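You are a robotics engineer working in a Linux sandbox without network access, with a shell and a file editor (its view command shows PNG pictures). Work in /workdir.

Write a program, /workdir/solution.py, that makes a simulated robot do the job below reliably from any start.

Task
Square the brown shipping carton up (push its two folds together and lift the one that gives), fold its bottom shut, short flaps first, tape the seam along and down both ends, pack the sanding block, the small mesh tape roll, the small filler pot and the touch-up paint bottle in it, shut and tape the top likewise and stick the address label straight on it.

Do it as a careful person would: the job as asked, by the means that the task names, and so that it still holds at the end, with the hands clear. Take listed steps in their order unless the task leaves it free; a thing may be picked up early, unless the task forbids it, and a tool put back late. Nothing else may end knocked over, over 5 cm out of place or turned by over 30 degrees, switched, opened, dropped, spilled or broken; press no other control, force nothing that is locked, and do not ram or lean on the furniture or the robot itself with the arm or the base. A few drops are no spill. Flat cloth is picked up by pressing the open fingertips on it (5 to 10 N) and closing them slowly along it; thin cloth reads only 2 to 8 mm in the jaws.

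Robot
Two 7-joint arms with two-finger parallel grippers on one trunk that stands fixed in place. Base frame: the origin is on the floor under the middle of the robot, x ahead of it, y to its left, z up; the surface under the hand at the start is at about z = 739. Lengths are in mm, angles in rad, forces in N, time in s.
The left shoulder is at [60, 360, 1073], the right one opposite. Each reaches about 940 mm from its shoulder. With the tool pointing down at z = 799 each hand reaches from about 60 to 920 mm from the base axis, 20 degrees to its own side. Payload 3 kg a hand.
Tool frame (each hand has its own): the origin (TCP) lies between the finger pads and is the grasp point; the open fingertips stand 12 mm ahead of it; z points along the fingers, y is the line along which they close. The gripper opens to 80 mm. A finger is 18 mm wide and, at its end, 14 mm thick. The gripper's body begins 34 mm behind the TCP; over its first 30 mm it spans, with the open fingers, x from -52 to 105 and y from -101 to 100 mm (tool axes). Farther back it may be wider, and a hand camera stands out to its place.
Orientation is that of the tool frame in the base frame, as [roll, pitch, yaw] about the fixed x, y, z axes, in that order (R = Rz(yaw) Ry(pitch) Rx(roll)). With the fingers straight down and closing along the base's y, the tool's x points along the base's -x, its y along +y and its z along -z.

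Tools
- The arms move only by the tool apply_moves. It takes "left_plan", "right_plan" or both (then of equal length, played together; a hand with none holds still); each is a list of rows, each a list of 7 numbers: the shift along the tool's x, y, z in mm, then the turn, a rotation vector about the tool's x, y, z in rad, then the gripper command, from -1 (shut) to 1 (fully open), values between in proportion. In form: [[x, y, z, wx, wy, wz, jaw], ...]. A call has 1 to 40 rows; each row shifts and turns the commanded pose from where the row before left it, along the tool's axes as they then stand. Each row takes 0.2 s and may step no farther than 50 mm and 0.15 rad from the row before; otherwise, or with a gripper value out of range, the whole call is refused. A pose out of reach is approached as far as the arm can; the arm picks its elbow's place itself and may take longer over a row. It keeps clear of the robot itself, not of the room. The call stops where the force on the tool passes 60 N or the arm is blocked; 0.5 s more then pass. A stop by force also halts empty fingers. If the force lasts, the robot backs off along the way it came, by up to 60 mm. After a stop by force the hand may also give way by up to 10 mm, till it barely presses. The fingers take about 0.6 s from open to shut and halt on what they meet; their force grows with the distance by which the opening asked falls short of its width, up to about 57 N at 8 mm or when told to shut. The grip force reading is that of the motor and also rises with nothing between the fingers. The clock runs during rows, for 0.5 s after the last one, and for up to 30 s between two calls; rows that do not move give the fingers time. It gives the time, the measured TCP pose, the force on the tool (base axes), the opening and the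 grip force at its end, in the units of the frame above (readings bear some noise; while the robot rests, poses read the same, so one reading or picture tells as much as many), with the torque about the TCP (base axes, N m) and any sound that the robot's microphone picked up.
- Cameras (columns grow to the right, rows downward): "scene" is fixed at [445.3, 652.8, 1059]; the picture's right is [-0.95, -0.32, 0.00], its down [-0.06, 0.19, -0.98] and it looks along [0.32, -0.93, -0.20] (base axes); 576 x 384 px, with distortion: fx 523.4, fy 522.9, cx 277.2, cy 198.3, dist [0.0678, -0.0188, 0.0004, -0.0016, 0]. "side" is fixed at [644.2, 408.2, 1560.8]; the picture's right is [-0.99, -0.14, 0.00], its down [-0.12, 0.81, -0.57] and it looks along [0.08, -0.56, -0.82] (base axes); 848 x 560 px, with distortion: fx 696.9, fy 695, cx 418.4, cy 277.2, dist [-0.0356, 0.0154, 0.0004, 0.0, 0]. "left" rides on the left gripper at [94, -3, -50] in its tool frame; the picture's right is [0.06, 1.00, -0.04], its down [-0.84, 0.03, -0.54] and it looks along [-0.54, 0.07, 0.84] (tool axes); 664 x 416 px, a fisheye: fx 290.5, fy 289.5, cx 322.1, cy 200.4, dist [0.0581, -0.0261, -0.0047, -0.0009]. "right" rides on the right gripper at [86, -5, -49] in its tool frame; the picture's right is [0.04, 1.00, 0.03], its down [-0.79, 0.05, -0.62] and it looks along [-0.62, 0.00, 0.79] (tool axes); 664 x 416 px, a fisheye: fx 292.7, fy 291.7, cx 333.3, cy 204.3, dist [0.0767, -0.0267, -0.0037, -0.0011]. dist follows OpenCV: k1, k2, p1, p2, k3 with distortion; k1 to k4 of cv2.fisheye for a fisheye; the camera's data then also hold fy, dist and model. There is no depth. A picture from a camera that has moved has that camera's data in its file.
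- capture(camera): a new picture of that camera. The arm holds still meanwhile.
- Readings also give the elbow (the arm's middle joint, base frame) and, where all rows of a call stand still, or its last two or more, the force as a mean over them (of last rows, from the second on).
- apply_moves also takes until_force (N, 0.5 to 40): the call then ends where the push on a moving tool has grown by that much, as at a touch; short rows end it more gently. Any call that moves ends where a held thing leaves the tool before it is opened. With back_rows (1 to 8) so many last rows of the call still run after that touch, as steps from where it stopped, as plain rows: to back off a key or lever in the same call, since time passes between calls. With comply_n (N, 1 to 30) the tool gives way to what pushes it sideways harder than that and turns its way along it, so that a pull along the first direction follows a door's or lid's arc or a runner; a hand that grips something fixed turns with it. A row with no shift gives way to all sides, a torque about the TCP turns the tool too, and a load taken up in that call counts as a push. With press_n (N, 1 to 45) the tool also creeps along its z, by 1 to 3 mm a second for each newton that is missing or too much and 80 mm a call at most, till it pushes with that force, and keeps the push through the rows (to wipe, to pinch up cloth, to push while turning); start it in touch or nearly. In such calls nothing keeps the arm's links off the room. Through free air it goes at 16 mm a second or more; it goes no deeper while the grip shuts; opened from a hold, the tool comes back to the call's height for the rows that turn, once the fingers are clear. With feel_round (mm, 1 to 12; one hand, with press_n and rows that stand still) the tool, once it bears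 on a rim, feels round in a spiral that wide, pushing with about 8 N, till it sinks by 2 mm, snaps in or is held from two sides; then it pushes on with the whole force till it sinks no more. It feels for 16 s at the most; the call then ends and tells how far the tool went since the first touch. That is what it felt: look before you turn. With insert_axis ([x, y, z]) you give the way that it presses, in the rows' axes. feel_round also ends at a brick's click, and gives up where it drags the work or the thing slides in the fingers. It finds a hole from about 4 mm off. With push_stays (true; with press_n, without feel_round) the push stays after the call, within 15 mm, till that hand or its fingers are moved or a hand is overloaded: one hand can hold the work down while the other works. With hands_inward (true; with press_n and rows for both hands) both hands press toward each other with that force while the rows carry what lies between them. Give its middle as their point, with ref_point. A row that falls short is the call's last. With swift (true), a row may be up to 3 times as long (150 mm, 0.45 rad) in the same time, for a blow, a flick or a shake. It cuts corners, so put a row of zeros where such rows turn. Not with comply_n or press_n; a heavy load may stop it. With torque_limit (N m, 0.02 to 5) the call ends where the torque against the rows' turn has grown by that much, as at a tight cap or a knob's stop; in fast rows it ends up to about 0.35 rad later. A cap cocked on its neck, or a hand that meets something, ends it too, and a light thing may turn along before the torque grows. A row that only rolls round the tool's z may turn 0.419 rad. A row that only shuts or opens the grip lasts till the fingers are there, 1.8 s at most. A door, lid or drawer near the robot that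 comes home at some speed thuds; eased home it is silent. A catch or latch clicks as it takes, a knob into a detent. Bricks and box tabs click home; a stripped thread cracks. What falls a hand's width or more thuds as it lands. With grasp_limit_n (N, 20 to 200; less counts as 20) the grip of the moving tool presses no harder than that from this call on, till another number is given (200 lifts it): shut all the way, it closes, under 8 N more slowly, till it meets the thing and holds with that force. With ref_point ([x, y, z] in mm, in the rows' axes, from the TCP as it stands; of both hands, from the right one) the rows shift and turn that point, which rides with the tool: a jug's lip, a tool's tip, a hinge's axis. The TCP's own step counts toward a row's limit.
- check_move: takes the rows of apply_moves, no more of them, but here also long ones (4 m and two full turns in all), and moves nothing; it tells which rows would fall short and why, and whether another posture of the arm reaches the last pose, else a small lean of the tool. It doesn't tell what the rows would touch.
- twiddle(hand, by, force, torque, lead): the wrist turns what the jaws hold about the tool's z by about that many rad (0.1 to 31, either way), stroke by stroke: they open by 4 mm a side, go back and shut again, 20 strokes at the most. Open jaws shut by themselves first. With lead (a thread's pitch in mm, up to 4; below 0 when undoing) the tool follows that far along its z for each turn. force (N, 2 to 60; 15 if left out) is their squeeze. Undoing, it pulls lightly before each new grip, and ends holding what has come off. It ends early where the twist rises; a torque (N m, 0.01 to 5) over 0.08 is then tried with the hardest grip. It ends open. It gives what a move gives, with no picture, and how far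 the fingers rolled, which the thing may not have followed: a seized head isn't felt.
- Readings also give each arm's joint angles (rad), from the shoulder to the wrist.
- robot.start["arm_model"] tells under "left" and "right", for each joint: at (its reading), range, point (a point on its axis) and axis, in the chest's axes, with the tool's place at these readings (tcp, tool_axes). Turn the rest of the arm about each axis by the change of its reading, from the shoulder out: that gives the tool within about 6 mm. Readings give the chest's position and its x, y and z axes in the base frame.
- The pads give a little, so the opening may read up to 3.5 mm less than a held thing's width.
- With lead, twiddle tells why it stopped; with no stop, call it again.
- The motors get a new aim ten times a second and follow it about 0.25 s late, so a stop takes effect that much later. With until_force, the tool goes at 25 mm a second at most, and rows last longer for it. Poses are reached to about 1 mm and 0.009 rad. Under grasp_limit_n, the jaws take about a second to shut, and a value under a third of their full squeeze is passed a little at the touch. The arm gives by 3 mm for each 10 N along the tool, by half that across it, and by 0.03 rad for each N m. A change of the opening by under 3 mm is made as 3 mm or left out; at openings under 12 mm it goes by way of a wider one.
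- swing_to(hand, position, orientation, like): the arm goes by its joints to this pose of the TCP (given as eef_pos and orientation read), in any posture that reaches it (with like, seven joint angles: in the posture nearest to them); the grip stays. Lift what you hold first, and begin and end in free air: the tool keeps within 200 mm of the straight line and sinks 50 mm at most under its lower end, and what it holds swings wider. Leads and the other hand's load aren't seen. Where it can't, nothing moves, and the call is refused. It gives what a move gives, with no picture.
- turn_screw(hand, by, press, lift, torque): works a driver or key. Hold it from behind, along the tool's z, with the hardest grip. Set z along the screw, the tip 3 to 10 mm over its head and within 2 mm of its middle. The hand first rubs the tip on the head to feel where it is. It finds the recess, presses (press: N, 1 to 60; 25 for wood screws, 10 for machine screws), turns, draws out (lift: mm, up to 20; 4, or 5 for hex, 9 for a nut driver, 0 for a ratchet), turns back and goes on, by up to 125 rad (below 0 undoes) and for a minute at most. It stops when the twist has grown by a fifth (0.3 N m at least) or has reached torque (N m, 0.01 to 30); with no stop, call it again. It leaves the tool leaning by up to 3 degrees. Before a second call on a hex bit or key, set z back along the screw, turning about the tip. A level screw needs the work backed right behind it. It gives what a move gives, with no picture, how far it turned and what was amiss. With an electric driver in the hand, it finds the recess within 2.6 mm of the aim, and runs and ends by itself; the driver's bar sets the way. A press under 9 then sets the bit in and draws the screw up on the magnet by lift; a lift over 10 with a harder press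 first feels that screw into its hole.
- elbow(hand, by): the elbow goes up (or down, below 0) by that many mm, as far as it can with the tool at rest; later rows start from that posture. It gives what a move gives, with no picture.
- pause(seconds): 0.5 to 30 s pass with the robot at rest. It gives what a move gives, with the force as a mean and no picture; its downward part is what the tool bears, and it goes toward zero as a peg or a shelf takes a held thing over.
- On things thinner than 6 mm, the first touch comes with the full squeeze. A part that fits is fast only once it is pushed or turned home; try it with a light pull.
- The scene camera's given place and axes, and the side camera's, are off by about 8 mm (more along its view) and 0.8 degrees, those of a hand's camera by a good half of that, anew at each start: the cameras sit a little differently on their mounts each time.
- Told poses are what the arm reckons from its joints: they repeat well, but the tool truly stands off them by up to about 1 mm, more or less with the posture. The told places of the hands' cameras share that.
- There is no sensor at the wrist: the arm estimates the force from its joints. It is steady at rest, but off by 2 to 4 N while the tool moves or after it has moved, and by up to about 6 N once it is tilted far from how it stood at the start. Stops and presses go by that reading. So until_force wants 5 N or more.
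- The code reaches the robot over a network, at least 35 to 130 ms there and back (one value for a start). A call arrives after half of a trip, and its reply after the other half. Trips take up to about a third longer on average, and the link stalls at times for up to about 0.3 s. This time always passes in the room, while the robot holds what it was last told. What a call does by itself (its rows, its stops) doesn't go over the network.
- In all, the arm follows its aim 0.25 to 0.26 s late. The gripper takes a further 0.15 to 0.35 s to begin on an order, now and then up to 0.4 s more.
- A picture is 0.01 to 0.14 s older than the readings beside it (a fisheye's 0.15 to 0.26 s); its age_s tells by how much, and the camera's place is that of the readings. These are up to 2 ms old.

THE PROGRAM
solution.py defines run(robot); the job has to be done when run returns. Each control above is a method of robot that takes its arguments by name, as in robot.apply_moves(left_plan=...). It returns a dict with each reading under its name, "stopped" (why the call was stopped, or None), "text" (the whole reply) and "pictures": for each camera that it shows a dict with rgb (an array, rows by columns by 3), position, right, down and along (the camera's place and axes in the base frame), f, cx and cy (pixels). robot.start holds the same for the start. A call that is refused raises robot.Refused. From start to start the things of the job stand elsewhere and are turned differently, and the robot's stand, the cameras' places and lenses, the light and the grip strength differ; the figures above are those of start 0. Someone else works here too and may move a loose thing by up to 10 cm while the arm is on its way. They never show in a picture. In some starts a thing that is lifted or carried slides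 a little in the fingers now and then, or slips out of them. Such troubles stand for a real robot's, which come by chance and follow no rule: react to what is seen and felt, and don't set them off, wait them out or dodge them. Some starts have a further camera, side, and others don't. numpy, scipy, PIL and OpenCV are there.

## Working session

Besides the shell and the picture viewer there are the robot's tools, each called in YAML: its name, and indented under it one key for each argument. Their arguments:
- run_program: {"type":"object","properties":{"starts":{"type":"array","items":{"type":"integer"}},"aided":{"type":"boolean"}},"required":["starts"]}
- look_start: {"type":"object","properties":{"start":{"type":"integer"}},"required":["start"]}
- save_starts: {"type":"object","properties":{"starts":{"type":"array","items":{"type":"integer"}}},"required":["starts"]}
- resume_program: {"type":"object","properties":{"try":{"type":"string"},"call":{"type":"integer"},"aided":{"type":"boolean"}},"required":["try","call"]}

Start 0 reads:
time_s: 0.0
left_eef_pos: [502.0, 189.7, 1056.8]
left_orientation: [3.141, 0.0, 3.14]
left_contact_force: [0.0, 0.0, 0.0]
left_torque: [0.0, 0.0, 0.0]
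left_finger_gap: 80.0
left_finger_force: 0.0
left_joint angles: [0.262, -0.204, 0.101, 2.337, 0.024, 1.007, 0.347]
left_elbow: [74.0, 347.9, 1399.1]
right_eef_pos: [495.5, -335.3, 1019.4]
right_orientation: [3.142, 0.0, -3.141]
right_contact_force: [0.0, 0.0, 0.0]
right_torque: [0.0, 0.0, 0.0]
right_finger_gap: 80.0
right_finger_force: 0.0
right_joint angles: [0.014, -0.269, 0.042, 2.508, 0.014, 0.902, 0.045]
right_elbow: [55.9, -357.1, 1399.9]
chest position: [0.1, 0.1, 1073.1]
chest axes: [[1.0, 0.0, 0.0], [0.0, 1.0, 0.0], [0.0, 0.0, 1.0]]
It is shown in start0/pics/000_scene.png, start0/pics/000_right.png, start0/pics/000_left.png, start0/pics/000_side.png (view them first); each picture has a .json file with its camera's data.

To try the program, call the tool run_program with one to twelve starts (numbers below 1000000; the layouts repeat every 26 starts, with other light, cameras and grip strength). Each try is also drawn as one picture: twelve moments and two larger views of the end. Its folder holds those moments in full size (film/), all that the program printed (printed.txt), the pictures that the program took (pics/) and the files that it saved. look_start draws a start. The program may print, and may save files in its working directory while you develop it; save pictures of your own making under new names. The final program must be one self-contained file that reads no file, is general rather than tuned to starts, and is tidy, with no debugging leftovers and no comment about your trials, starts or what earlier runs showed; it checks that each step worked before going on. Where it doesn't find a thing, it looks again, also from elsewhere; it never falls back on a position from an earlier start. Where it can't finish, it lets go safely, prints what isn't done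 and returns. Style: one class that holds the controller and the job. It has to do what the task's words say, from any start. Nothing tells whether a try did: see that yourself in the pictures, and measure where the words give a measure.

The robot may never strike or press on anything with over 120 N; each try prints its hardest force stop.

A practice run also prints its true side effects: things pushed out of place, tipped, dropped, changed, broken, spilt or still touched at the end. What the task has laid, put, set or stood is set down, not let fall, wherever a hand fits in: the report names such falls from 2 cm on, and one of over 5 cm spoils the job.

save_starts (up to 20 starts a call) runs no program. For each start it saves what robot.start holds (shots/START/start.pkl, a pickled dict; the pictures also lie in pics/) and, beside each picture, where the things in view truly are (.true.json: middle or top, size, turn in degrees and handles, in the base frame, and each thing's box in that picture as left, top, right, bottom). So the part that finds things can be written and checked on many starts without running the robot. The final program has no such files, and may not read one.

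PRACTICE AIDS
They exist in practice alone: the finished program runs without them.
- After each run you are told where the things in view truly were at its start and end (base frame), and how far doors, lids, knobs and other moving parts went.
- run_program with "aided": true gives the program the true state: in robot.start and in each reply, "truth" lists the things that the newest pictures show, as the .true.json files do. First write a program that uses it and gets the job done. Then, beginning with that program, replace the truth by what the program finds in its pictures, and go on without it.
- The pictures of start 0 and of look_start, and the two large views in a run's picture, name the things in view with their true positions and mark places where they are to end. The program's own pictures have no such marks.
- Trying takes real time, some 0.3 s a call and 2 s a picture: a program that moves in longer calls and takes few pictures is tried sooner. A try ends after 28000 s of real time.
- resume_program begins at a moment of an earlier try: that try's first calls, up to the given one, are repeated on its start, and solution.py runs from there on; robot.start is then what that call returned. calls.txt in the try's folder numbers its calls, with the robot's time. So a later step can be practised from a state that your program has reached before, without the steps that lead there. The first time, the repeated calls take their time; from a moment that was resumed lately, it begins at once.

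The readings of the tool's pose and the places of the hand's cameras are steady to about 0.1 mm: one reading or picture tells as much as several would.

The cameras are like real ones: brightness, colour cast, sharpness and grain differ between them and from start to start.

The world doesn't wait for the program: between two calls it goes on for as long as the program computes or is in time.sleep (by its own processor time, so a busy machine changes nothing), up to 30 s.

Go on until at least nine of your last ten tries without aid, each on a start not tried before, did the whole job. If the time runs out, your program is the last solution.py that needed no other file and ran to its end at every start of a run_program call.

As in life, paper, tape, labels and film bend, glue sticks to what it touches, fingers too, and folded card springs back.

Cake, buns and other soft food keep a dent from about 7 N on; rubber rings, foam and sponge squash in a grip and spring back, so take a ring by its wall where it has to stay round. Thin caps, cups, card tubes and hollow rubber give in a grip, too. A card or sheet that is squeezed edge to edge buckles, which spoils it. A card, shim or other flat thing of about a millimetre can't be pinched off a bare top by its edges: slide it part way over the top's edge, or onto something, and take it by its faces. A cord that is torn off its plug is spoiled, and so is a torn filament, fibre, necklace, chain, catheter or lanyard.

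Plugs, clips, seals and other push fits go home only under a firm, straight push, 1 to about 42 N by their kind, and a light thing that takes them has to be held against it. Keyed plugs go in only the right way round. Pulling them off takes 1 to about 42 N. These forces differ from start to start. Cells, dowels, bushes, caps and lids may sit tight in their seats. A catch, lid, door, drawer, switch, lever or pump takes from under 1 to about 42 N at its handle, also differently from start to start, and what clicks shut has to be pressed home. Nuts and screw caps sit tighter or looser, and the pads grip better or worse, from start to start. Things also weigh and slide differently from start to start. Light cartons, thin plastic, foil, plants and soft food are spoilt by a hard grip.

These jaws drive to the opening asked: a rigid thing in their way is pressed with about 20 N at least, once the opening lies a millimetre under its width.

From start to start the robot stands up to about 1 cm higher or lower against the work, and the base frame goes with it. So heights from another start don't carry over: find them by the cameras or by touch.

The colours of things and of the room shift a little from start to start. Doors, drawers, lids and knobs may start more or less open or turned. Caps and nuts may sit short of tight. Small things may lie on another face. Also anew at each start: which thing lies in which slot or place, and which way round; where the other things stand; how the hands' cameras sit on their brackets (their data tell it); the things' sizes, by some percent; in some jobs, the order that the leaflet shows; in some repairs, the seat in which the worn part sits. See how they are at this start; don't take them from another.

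```bash
cd /workdir; ls -laR . | head -50; cat start0/pics/*.json; nproc; free -g
```

```text
.:
total 16
drwxr-xr-x  4 agent agent 4096 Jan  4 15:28 .
drwxr-xr-x 22 root  root  4096 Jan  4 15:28 ..
drwxr-xr-x  2 agent agent 4096 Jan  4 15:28 pics
drwxr-xr-x  3 agent agent 4096 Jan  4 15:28 start0

./pics:
total 8
drwxr-xr-x 2 agent agent 4096 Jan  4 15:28 .
drwxr-xr-x 4 agent agent 4096 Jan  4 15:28 ..

./start0:
total 12
drwxr-xr-x 3 agent agent 4096 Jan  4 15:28 .
drwxr-xr-x 4 agent agent 4096 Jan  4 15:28 ..
drwxr-xr-x 2 agent agent 4096 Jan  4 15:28 pics

./start0/pics:
total 1896
drwxr-xr-x 2 agent agent   4096 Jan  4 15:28 .
drwxr-xr-x 3 agent agent   4096 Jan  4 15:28 ..
-rw-r--r-- 1 agent agent    274 Jan  1  1970 000_left.json
-rw-r--r-- 1 agent agent 396898 Jan  1  1970 000_left.png
-rw-r--r-- 1 agent agent    275 Jan  1  1970 000_right.json
-rw-r--r-- 1 agent agent 377285 Jan  1  1970 000_right.png
-rw-r--r-- 1 agent agent    276 Jan  1  1970 000_scene.json
-rw-r--r-- 1 agent agent 344943 Jan  1  1970 000_scene.png
-rw-r--r-- 1 agent agent    271 Jan  1  1970 000_side.json
-rw-r--r-- 1 agent agent 790298 Jan  1  1970 000_side.png
{"position": [409.8, 186.1, 1105.9], "right": [-0.0579, 0.9974, 0.0422], "down": [0.8395, 0.0258, 0.5429], "along": [0.5404, 0.0669, -0.8388], "f": 290.5, "cx": 322.1, "cy": 200.4, "fy": 289.5, "dist": [0.0581, -0.0261, -0.0047, -0.0009], "model": "fisheye", "age_s": 0.213}{"position": [409.8, -340.9, 1069.1], "right": [-0.0427, 0.9987, -0.0282], "down": [0.7857, 0.051, 0.6165], "along": [0.6172, 0.0041, -0.7868], "f": 292.7, "cx": 333.3, "cy": 204.3, "fy": 291.7, "dist": [0.0767, -0.0267, -0.0037, -0.0011], "model": "fisheye", "age_s": 0.218}{"position": [445.3, 652.8, 1059.0], "right": [-0.9463, -0.3233, 0.0], "down": [-0.0647, 0.1894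, -0.9798], "along": [0.3167, -0.9272, -0.2001], "f": 523.4, "cx": 277.2, "cy": 198.3, "fy": 522.9, "dist": [0.0678, -0.0188, 0.0004, -0.0016, 0], "model": "radial", "age_s": 0.046}{"position": [644.2, 408.2, 1560.8], "right": [-0.9897, -0.1433, 0.0], "down": [-0.1178, 0.8134, -0.5697], "along": [0.0816, -0.5638, -0.8219], "f": 696.9, "cx": 418.4, "cy": 277.2, "fy": 695.0, "dist": [-0.0356, 0.0154, 0.0004, 0.0, 0], "model": "radial", "age_s": 0.08}2
               total        used        free      shared  buff/cache   available
Mem:               3           0           3           0           0           3
Swap:              0           0           0
```

View /workdir/start0/pics/000_scene.png

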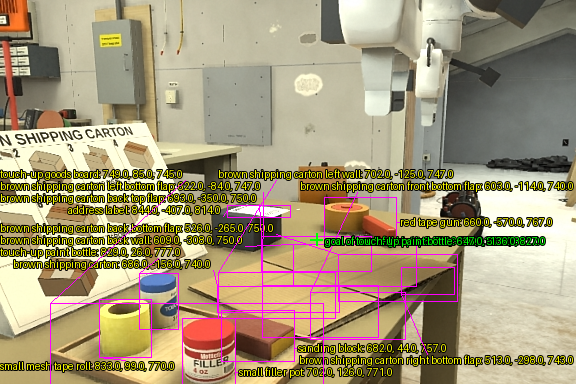

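View /workdir/start0/pics/000_side.png

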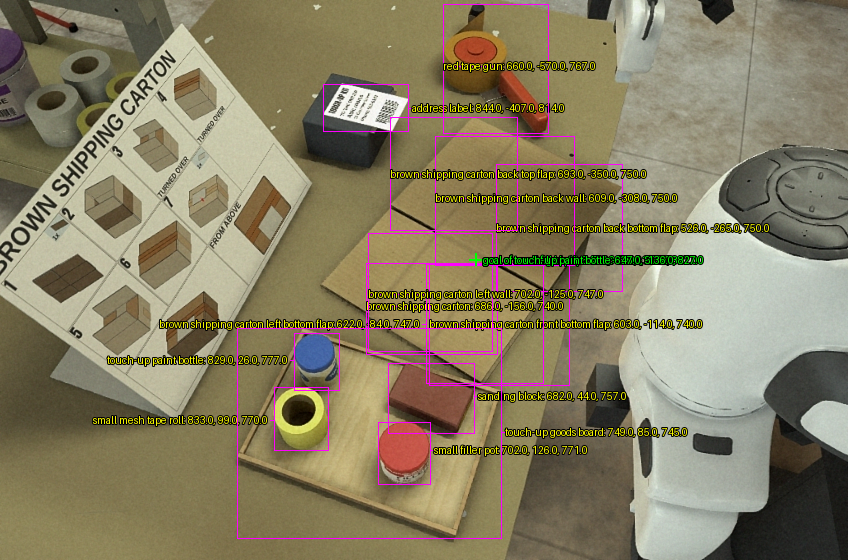

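View /workdir/start0/pics/000_left.png

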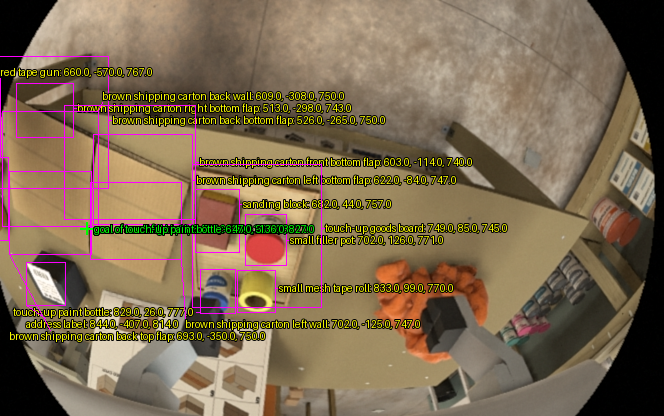

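View /workdir/start0/pics/000_right.png

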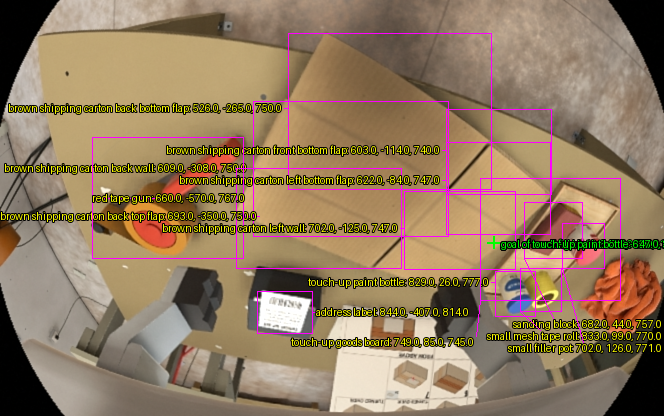

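save_starts:
  starts: [0,1,2,3,4,5,6,7,8,9,10,11,12]

```text
shots/0: start.pkl, pics/000_scene.true.json, pics/000_right.true.json, pics/000_left.true.json, pics/000_side.true.json
shots/1: start.pkl, pics/000_scene.true.json, pics/000_right.true.json, pics/000_left.true.json, pics/000_side.true.json
shots/2: start.pkl, pics/000_scene.true.json, pics/000_right.true.json, pics/000_left.true.json, pics/000_side.true.json
shots/3: start.pkl, pics/000_scene.true.json, pics/000_right.true.json, pics/000_left.true.json, pics/000_side.true.json
shots/4: start.pkl, pics/000_scene.true.json, pics/000_right.true.json, pics/000_left.true.json, pics/000_side.true.json
shots/5: start.pkl, pics/000_scene.true.json, pics/000_right.true.json, pics/000_left.true.json, pics/000_side.true.json
shots/6: start.pkl, pics/000_scene.true.json, pics/000_right.true.json, pics/000_left.true.json, pics/000_side.true.json
shots/7: start.pkl, pics/000_scene.true.json, pics/000_right.true.json, pics/000_left.true.json, pics/000_side.true.json
shots/8: start.pkl, pics/000_scene.true.json, pics/000_right.true.json, pics/000_left.true.json, pics/000_side.true.json
shots/9: start.pkl, pics/000_scene.true.json, pics/000_right.true.json, pics/000_left.true.json, pics/000_side.true.json
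shots/10: start.pkl, pics/000_scene.true.json, pics/000_right.true.json, pics/000_left.true.json, pics/000_side.true.json
shots/11: start.pkl, pics/000_scene.true.json, pics/000_right.true.json, pics/000_left.true.json, pics/000_side.true.json
shots/12: start.pkl, pics/000_scene.true.json, pics/000_right.true.json, pics/000_left.true.json, pics/000_side.true.json
```

```bash
cd /workdir; ls -R shots/0; cat shots/0/pics/000_side.true.json; echo; python3 -c "
import pickle
s=pickle.load(open('shots/0/start.pkl','rb'))
for k,v in s.items():
    if k=='pictures':
        for c,p in v.items():
            print(c,{a:(b if a!='rgb' else b.shape) for a,b in p.items()})
    else: print(k,':',v)
"; python3 --version; pip list 2>/dev/null
```

```text
shots/0:
pics
start.pkl

shots/0/pics:
000_left.json
000_left.png
000_left.true.json
000_right.json
000_right.png
000_right.true.json
000_scene.json
000_scene.png
000_scene.true.json
000_side.json
000_side.png
000_side.true.json
{"time_s": 0.0, "things": [{"name": "brown shipping carton", "centre": [686.0, -156.0, 740.0], "size": [240.0, 101.0, 4.0], "yaw": -117.0, "tilt": 0, "foot_top_z": [738.0, 742.0], "box": [366, 263, 497, 354]}, {"name": "sanding block", "centre": [682.0, 44.0, 757.0], "size": [55.0, 95.0, 24.0], "yaw": -106.0, "tilt": 0, "foot_top_z": [745.0, 769.0], "box": [388, 363, 474, 433]}, {"name": "brown shipping carton inside", "top": [647.0, -136.0, 827.0], "size": [228.0, 158.0], "yaw": -117.0}, {"name": "small mesh tape roll", "centre": [833.0, 99.0, 770.0], "size": [60.0, 60.0, 51.0], "yaw": -2.0, "tilt": 0, "foot_top_z": [745.0, 795.0], "box": [274, 387, 328, 450]}, {"name": "small filler pot", "centre": [702.0, 126.0, 771.0], "size": [60.0, 60.0, 53.0], "yaw": -148.0, "tilt": 0, "foot_top_z": [745.0, 798.0], "box":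 [378, 422, 430, 484]}, {"name": "touch-up paint bottle", "centre": [829.0, 26.0, 777.0], "size": [50.0, 50.0, 64.0], "yaw": 100.0, "tilt": 0, "foot_top_z": [745.0, 809.0], "box": [294, 333, 339, 390]}, {"name": "address label", "centre": [844.0, -407.0, 814.0], "size": [76.0, 114.0, 0.0], "yaw": -101.0, "tilt": 0, "foot_top_z": [813.0, 814.0], "box": [323, 84, 408, 131]}, {"name": "brown shipping carton right bottom flap", "centre": [513.0, -298.0, 743.0], "handles": [[495.0, -258.0, 742.0]], "moves": "turns", "axis": [0.45, 0.89, -0.03], "pivot": [552.0, -318.0, 743.0], "now": -0.0, "shut_open": [90.0, 0.0]}, {"name": "brown shipping carton back bottom flap", "centre": [526.0, -265.0, 750.0], "handles": [[477.0, -284.0, 750.0]], "moves": "turns", "axis": [-0.45, -0.89, 0.0], "pivot": [564.0, -285.0, 750.0], "now": 0.0, "shut_open": [90.0, 0.0], "box": [496, 164, 622, 291]}, {"name": "brown shipping carton back wall", "centre": [609.0, -308.0, 750.0], "moves": "turns", "axis": [-0.89, 0.45, 0.0], "pivot": [555.0, -415.0, 748.0], "now": 178.0, "shut_open": [90.0, 0.0], "box": [435, 136, 574, 265]}, {"name": "brown shipping carton back top flap", "centre": [693.0, -350.0, 750.0], "handles": [[724.0, -366.0, 750.0]], "moves": "turns", "axis": [0.45, 0.89, 0.0], "pivot": [655.0, -331.0, 750.0], "now": 0.0, "shut_open": [90.0, 0.0], "box": [390, 117, 517, 230]}, {"name": "brown shipping carton front bottom flap", "centre": [603.0, -114.0, 740.0], "handles": [[589.0, -63.0, 740.0]], "moves": "turns", "axis": [0.45, 0.89, 0.0], "pivot": [641.0, -133.0, 740.0], "now": 0.0, "shut_open": [90.0, 0.0], "box": [429, 263, 569, 385]}, {"name": "brown shipping carton left bottom flap", "centre": [622.0, -84.0, 747.0], "handles": [[579.0, -93.0, 748.0]], "moves": "turns", "axis": [-0.45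, -0.89, 0.03], "pivot": [661.0, -104.0, 747.0], "now": 0.0, "shut_open": [90.0, 0.0], "box": [426, 264, 543, 383]}, {"name": "red tape gun", "centre": [660.0, -570.0, 767.0], "size": [307.0, 125.0, 58.0], "yaw": -57.0, "tilt": 0, "foot_top_z": [738.0, 796.0], "handles": [[595.0, -501.0, 767.0]], "box": [443, 4, 548, 133]}, {"name": "brown shipping carton left wall", "centre": [702.0, -125.0, 747.0], "moves": "turns", "axis": [-0.89, 0.45, 0.0], "pivot": [664.0, -201.0, 748.0], "now": 2.0, "shut_open": [90.0, 0.0], "box": [368, 233, 492, 351]}, {"name": "touch-up goods board", "centre": [749.0, 85.0, 745.0], "size": [190.0, 277.0, 12.0], "yaw": -101.0, "tilt": 0, "foot_top_z": [739.0, 751.0], "box": [237, 328, 501, 538]}]}
stopped : None
text : time_s: 0.0
left_eef_pos: [502.0, 189.7, 1056.8]
left_orientation: [3.141, 0.0, 3.14]
left_contact_force: [0.0, 0.0, 0.0]
left_torque: [0.0, 0.0, 0.0]
left_finger_gap: 80.0
left_finger_force: 0.0
left_joint angles: [0.262, -0.204, 0.101, 2.337, 0.024, 1.007, 0.347]
left_elbow: [74.0, 347.9, 1399.1]
right_eef_pos: [495.5, -335.3, 1019.4]
right_orientation: [3.142, 0.0, -3.141]
right_contact_force: [0.0, 0.0, 0.0]
right_torque: [0.0, 0.0, 0.0]
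right_finger_gap: 80.0
right_finger_force: 0.0
right_joint angles: [0.014, -0.269, 0.042, 2.508, 0.014, 0.902, 0.045]
right_elbow: [55.9, -357.1, 1399.9]
chest position: [0.1, 0.1, 1073.1]
chest axes: [[1.0, 0.0, 0.0], [0.0, 1.0, 0.0], [0.0, 0.0, 1.0]]
time_s : 0.0
left_eef_pos : [502.0, 189.7, 1056.8]
left_orientation : [3.141, 0.0, 3.14]
left_contact_force : [0.0, 0.0, 0.0]
left_torque : [0.0, 0.0, 0.0]
left_finger_gap : 80.0
left_finger_force : 0.0
left_joint angles : [0.262, -0.204, 0.101, 2.337, 0.024, 1.007, 0.347]
left_elbow : [74.0, 347.9, 1399.1]
right_eef_pos : [495.5, -335.3, 1019.4]
right_orientation : [3.142, 0.0, -3.141]
right_contact_force : [0.0, 0.0, 0.0]
right_torque : [0.0, 0.0, 0.0]
right_finger_gap : 80.0
right_finger_force : 0.0
right_joint angles : [0.014, -0.269, 0.042, 2.508, 0.014, 0.902, 0.045]
right_elbow : [55.9, -357.1, 1399.9]
chest position : [0.1, 0.1, 1073.1]
chest axes : [[1.0, 0.0, 0.0], [0.0, 1.0, 0.0], [0.0, 0.0, 1.0]]
scene {'position': array([ 445.3,  652.8, 1059. ]), 'right': array([-0.9463, -0.3233,  0.    ]), 'down': array([-0.0647,  0.1894, -0.9798]), 'along': array([ 0.3167, -0.9272, -0.2001]), 'f': 523.4, 'cx': 277.2, 'cy': 198.3, 'fy': 522.9, 'dist': array([ 0.0678, -0.0188,  0.0004, -0.0016,  0.    ]), 'model': 'radial', 'age_s': 0.046, 'rgb': (384, 576, 3)}
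right {'position': array([ 409.8, -340.9, 1069.1]), 'right': array([-0.0427,  0.9987, -0.0282]), 'down': array([0.7857, 0.051 , 0.6165]), 'along': array([ 0.6172,  0.0041, -0.7868]), 'f': 292.7, 'cx': 333.3, 'cy': 204.3, 'fy': 291.7, 'dist': array([ 0.0767, -0.0267, -0.0037, -0.0011]), 'model': 'fisheye', 'age_s': 0.218, 'rgb': (416, 664, 3)}
left {'position': array([ 409.8,  186.1, 1105.9]), 'right': array([-0.0579,  0.9974,  0.0422]), 'down': array([0.8395, 0.0258, 0.5429]), 'along': array([ 0.5404,  0.0669, -0.8388]), 'f': 290.5, 'cx': 322.1, 'cy': 200.4, 'fy': 289.5, 'dist': array([ 0.0581, -0.0261, -0.0047, -0.0009]), 'model': 'fisheye', 'age_s': 0.213, 'rgb': (416, 664, 3)}
side {'position': array([ 644.2,  408.2, 1560.8]), 'right': array([-0.9897, -0.1433,  0.    ]), 'down': array([-0.1178,  0.8134, -0.5697]), 'along': array([ 0.0816, -0.5638, -0.8219]), 'f': 696.9, 'cx': 418.4, 'cy': 277.2, 'fy': 695.0, 'dist': array([-0.0356,  0.0154,  0.0004,  0.    ,  0.    ]), 'model': 'radial', 'age_s': 0.08, 'rgb': (560, 848, 3)}
arm_model : {'left': {'at': [0.26232, -0.2042, 0.10158, 2.33734, 0.02461, 1.00793, 0.3475], 'range': [[-2.86234, 2.86234], [-1.72788, 1.72788], [-2.86234, 2.86234], [0.10472, 3.03687], [-2.86234, 2.86234], [-0.57596, 3.12414], [-3.64774, 2.07694]], 'point': [[60.0, 360.0, 0.0], [60.0, 360.0, 0.0], [-1.9, 376.6, 309.4], [73.6, 347.7, 326.1], [419.4, 219.8, 190.8], [419.4, 219.8, 190.8], [502.0, 189.7, 83.8]], 'axis': [[0.0, 0.0, -1.0], [0.2594, 0.9658, 0.0], [0.1959, -0.0526, -0.9792], [0.354, 0.935, 0.0206], [-0.7946, 0.2891, 0.5339], [0.3417, 0.9398, -0.0002], [0.0003, 0.0001, 1.0]], 'slides': [False, False, False, False, False, False, False], 'tcp': [502.0, 189.7, -16.2], 'tool_axes': [[-1.0, 0.0012, 0.0003], [0.0012, 1.0, -0.0001], [-0.0003, -0.0001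, -1.0]]}, 'right': {'at': [0.01344, -0.26861, 0.04224, 2.50734, 0.01431, 0.90234, 0.04538], 'range': [[-2.86234, 2.86234], [-1.72788, 1.72788], [-2.86234, 2.86234], [0.10472, 3.03687], [-2.86234, 2.86234], [-0.57596, 3.12414], [-3.64774, 2.07694]], 'point': [[60.0, -360.0, 0.0], [60.0, -360.0, 0.0], [-23.8, -361.1, 304.7], [55.6, -356.6, 326.5], [407.7, -339.4, 153.4], [407.7, -339.4, 153.4], [495.6, -335.5, 46.4]], 'axis': [[0.0, 0.0, 1.0], [-0.0135, 0.9999, 0.0], [-0.2653, -0.0036, 0.9642], [-0.0541, 0.9985, -0.0112], [0.7841, 0.0355, -0.6196], [-0.0453, 0.999, 0.0], [0.0002, 0.0, -1.0]], 'slides': [False, False, False, False, False, False, False], 'tcp': [495.6, -335.5, -53.6], 'tool_axes': [[-1.0, 0.0001, -0.0002], [0.0001, 1.0, 0.0], [0.0002, 0.0, -1.0]]}}
Python 3.13.15
```

View /workdir/shots/0/pics/000_side.png

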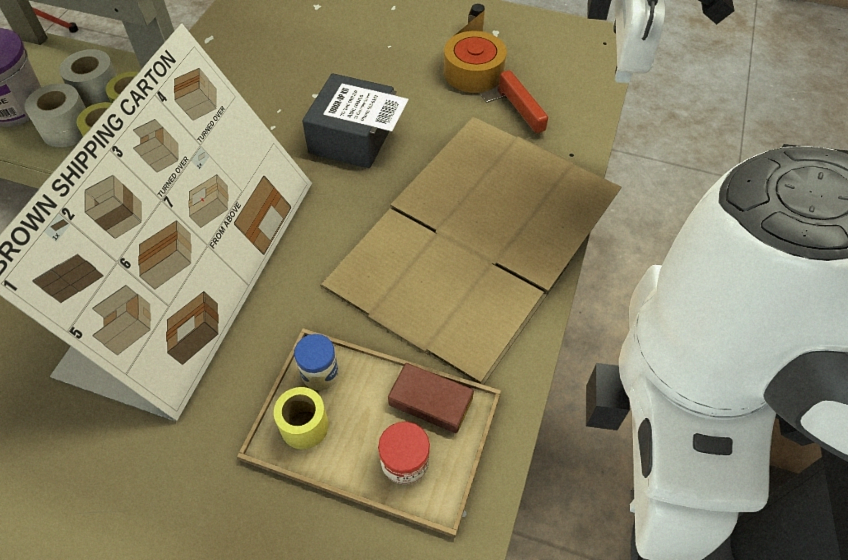

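```bash
cd /workdir; cat > montage.py <<'E'
import sys
from PIL import Image, ImageDraw
def montage(files,out,cols=3,w=640,labels=None):
    ims=[Image.open(f).convert('RGB') for f in files]
    h=max(int(i.height*w/i.width) for i in ims)
    rows=(len(ims)+cols-1)//cols
    M=Image.new('RGB',(cols*w,rows*h))
    for k,i in enumerate(ims):
        i=i.resize((w,int(i.height*w/i.width)),Image.LANCZOS)
        ImageDraw.Draw(i).text((3,3),(labels[k] if labels else files[k][-30:]),fill=(255,255,0))
        M.paste(i,((k%cols)*w,(k//cols)*h))
    M.save(out)
if __name__=='__main__':
    montage(sys.argv[4:],sys.argv[1],int(sys.argv[2]),int(sys.argv[3]))
E
python3 montage.py /tmp/m.jpg 3 600 shots/{1,2,3,4,5,6,7,8,9,10,11,12}/pics/000_side.png
python3 - <<'E'
import json,glob,pickle
for s in range(13):
    T={}
    for f in glob.glob(f'shots/{s}/pics/*.true.json'):
        for t in json.load(open(f))['things']:
            T[t['name']]=t
    st=pickle.load(open(f'shots/{s}/start.pkl','rb'))
    print('---',s,list(st['pictures']),st['left_eef_pos'],st['right_eef_pos'],st['chest position'])
    for n in ['brown shipping carton','brown shipping carton inside','red tape gun','address label','touch-up goods board']:
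        t=T.get(n)
        if t: print('  ',n,t.get('centre',t.get('top')),t['size'],t['yaw'],t.get('handles',''))
E
```

```text
--- 0 ['scene', 'right', 'left', 'side'] [502.0, 189.7, 1056.8] [495.5, -335.3, 1019.4] [0.1, 0.1, 1073.1]
   brown shipping carton [686.0, -156.0, 740.0] [240.0, 101.0, 4.0] -117.0 
   brown shipping carton inside [647.0, -136.0, 827.0] [228.0, 158.0] -117.0 
   red tape gun [660.0, -570.0, 767.0] [307.0, 125.0, 58.0] -57.0 [[595.0, -501.0, 767.0]]
   address label [844.0, -407.0, 814.0] [76.0, 114.0, 0.0] -101.0 
   touch-up goods board [749.0, 85.0, 745.0] [190.0, 277.0, 12.0] -101.0 
--- 1 ['scene', 'right', 'left', 'side'] [525.6, 88.8, 1038.8] [517.0, -320.2, 1081.6] [-0.0, 0.0, 1073.0]
   brown shipping carton [629.0, -192.0, 736.0] [240.0, 101.0, 4.0] -102.0 
   brown shipping carton inside [586.0, -183.0, 822.0] [228.0, 158.0] -102.0 
   address label [820.0, -469.0, 809.0] [76.0, 114.0, 0.0] -102.0 
   touch-up goods board [759.0, 66.0, 740.0] [181.0, 305.0, 13.0] -95.0 
--- 2 ['scene', 'right', 'left', 'side'] [506.5, 180.4, 1082.1] [460.5, -272.1, 991.3] [-0.1, 0.0, 1073.0]
   brown shipping carton [666.0, -182.0, 732.0] [240.0, 101.0, 4.0] -79.0 
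   brown shipping carton inside [622.0, -190.0, 819.0] [228.0, 158.0] -79.0 
   address label [892.0, -353.0, 806.0] [76.0, 114.0, 0.0] -107.0 
--- 3 ['scene', 'right', 'left', 'side'] [469.0, 224.8, 1086.0] [514.7, -117.2, 1098.7] [-0.1, 0.2, 1072.8]
   brown shipping carton [718.0, 0.0, 747.0] [240.0, 101.0, 4.0] -106.0 
   brown shipping carton inside [675.0, 13.0, 834.0] [228.0, 158.0] -106.0 
   address label [894.0, -264.0, 821.0] [76.0, 114.0, 0.0] -109.0 
--- 4 ['scene', 'right', 'left', 'side'] [481.2, 221.3, 1086.0] [600.4, -295.9, 1025.9] [-0.1, -0.1, 1072.9]
   brown shipping carton [688.0, -111.0, 738.0] [240.0, 101.0, 4.0] -109.0 
   brown shipping carton inside [646.0, -96.0, 824.0] [228.0, 158.0] -109.0 
   address label [914.0, -329.0, 811.0] [76.0, 114.0, 0.0] -90.0 
--- 5 ['scene', 'right', 'left', 'side'] [567.1, 323.0, 1022.8] [557.4, -199.0, 1014.2] [-0.0, -0.0, 1073.0]
   brown shipping carton [705.0, -73.0, 735.0] [240.0, 101.0, 4.0] -106.0 
   brown shipping carton inside [662.0, -61.0, 822.0] [228.0, 158.0] -106.0 
   address label [890.0, -291.0, 808.0] [76.0, 114.0, 0.0] -89.0 
   touch-up goods board [742.0, 237.0, 739.0] [202.0, 313.0, 11.0] 4.0 
--- 6 ['scene', 'right', 'left', 'side'] [637.0, 216.8, 1095.6] [607.3, -219.7, 1046.2] [0.1, 0.0, 1072.8]
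   brown shipping carton [676.0, -104.0, 739.0] [240.0, 101.0, 4.0] -101.0 
   brown shipping carton inside [632.0, -95.0, 826.0] [228.0, 158.0] -101.0 
   address label [888.0, -326.0, 812.0] [76.0, 114.0, 0.0] -108.0 
--- 7 ['scene', 'right', 'left', 'side'] [501.5, 329.5, 1075.6] [587.2, -132.8, 992.7] [-0.0, 0.0, 1073.1]
   brown shipping carton [716.0, -37.0, 740.0] [240.0, 101.0, 4.0] -80.0 
   brown shipping carton inside [672.0, -44.0, 827.0] [228.0, 158.0] -80.0 
   address label [955.0, -223.0, 814.0] [76.0, 114.0, 0.0] -77.0 
--- 8 ['scene', 'right', 'left', 'side'] [541.8, 234.2, 1022.0] [543.5, -241.3, 1100.3] [0.1, -0.1, 1073.0]
   brown shipping carton [670.0, -77.0, 737.0] [240.0, 101.0, 4.0] -107.0 
   brown shipping carton inside [628.0, -64.0, 824.0] [228.0, 158.0] -107.0 
   red tape gun [702.0, -464.0, 764.0] [307.0, 125.0, 58.0] -39.0 [[618.0, -419.0, 764.0]]
   address label [884.0, -267.0, 810.0] [76.0, 114.0, 0.0] -86.0 
   touch-up goods board [763.0, 259.0, 741.0] [198.0, 284.0, 12.0] -96.0 
--- 9 ['scene', 'right', 'left', 'side'] [573.5, 242.5, 1044.7] [538.7, -267.5, 1045.7] [0.1, -0.1, 1073.1]
   brown shipping carton [683.0, -114.0, 733.0] [240.0, 101.0, 4.0] -114.0 
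   brown shipping carton inside [642.0, -96.0, 820.0] [228.0, 158.0] -114.0 
   red tape gun [687.0, -520.0, 760.0] [307.0, 125.0, 58.0] 45.0 [[633.0, -598.0, 760.0]]
   address label [868.0, -306.0, 806.0] [76.0, 114.0, 0.0] -107.0 
   touch-up goods board [742.0, 225.0, 737.0] [177.0, 304.0, 11.0] -17.0 
--- 10 ['scene', 'right', 'left', 'side'] [580.2, 381.2, 1051.2] [666.8, -167.8, 1024.2] [-0.0, -0.1, 1072.9]
   brown shipping carton [698.0, -13.0, 739.0] [240.0, 101.0, 4.0] -99.0 
   brown shipping carton inside [654.0, -6.0, 826.0] [228.0, 158.0] -99.0 
   red tape gun [724.0, -390.0, 766.0] [307.0, 125.0, 58.0] 13.0 [[636.0, -429.0, 766.0]]
   address label [937.0, -215.0, 813.0] [76.0, 114.0, 0.0] -90.0 
--- 11 ['scene', 'right', 'left', 'side'] [564.3, 153.7, 1030.6] [473.8, -238.4, 1049.8] [0.1, -0.0, 1073.0]
   brown shipping carton [745.0, -183.0, 748.0] [240.0, 101.0, 4.0] -131.0 
   brown shipping carton inside [711.0, -154.0, 835.0] [228.0, 158.0] -131.0 
   address label [867.0, -390.0, 821.0] [76.0, 114.0, 0.0] -104.0 
   touch-up goods board [777.0, 78.0, 752.0] [180.0, 283.0, 11.0] -122.0 
--- 12 ['scene', 'right', 'left', 'side'] [457.9, 351.6, 1084.8] [546.6, -99.3, 1037.6] [-0.1, 0.1, 1072.9]
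   brown shipping carton [686.0, 55.0, 745.0] [240.0, 101.0, 4.0] -87.0 
   brown shipping carton inside [642.0, 53.0, 832.0] [228.0, 158.0] -87.0 
   address label [929.0, -190.0, 818.0] [76.0, 114.0, 0.0] -92.0 
```

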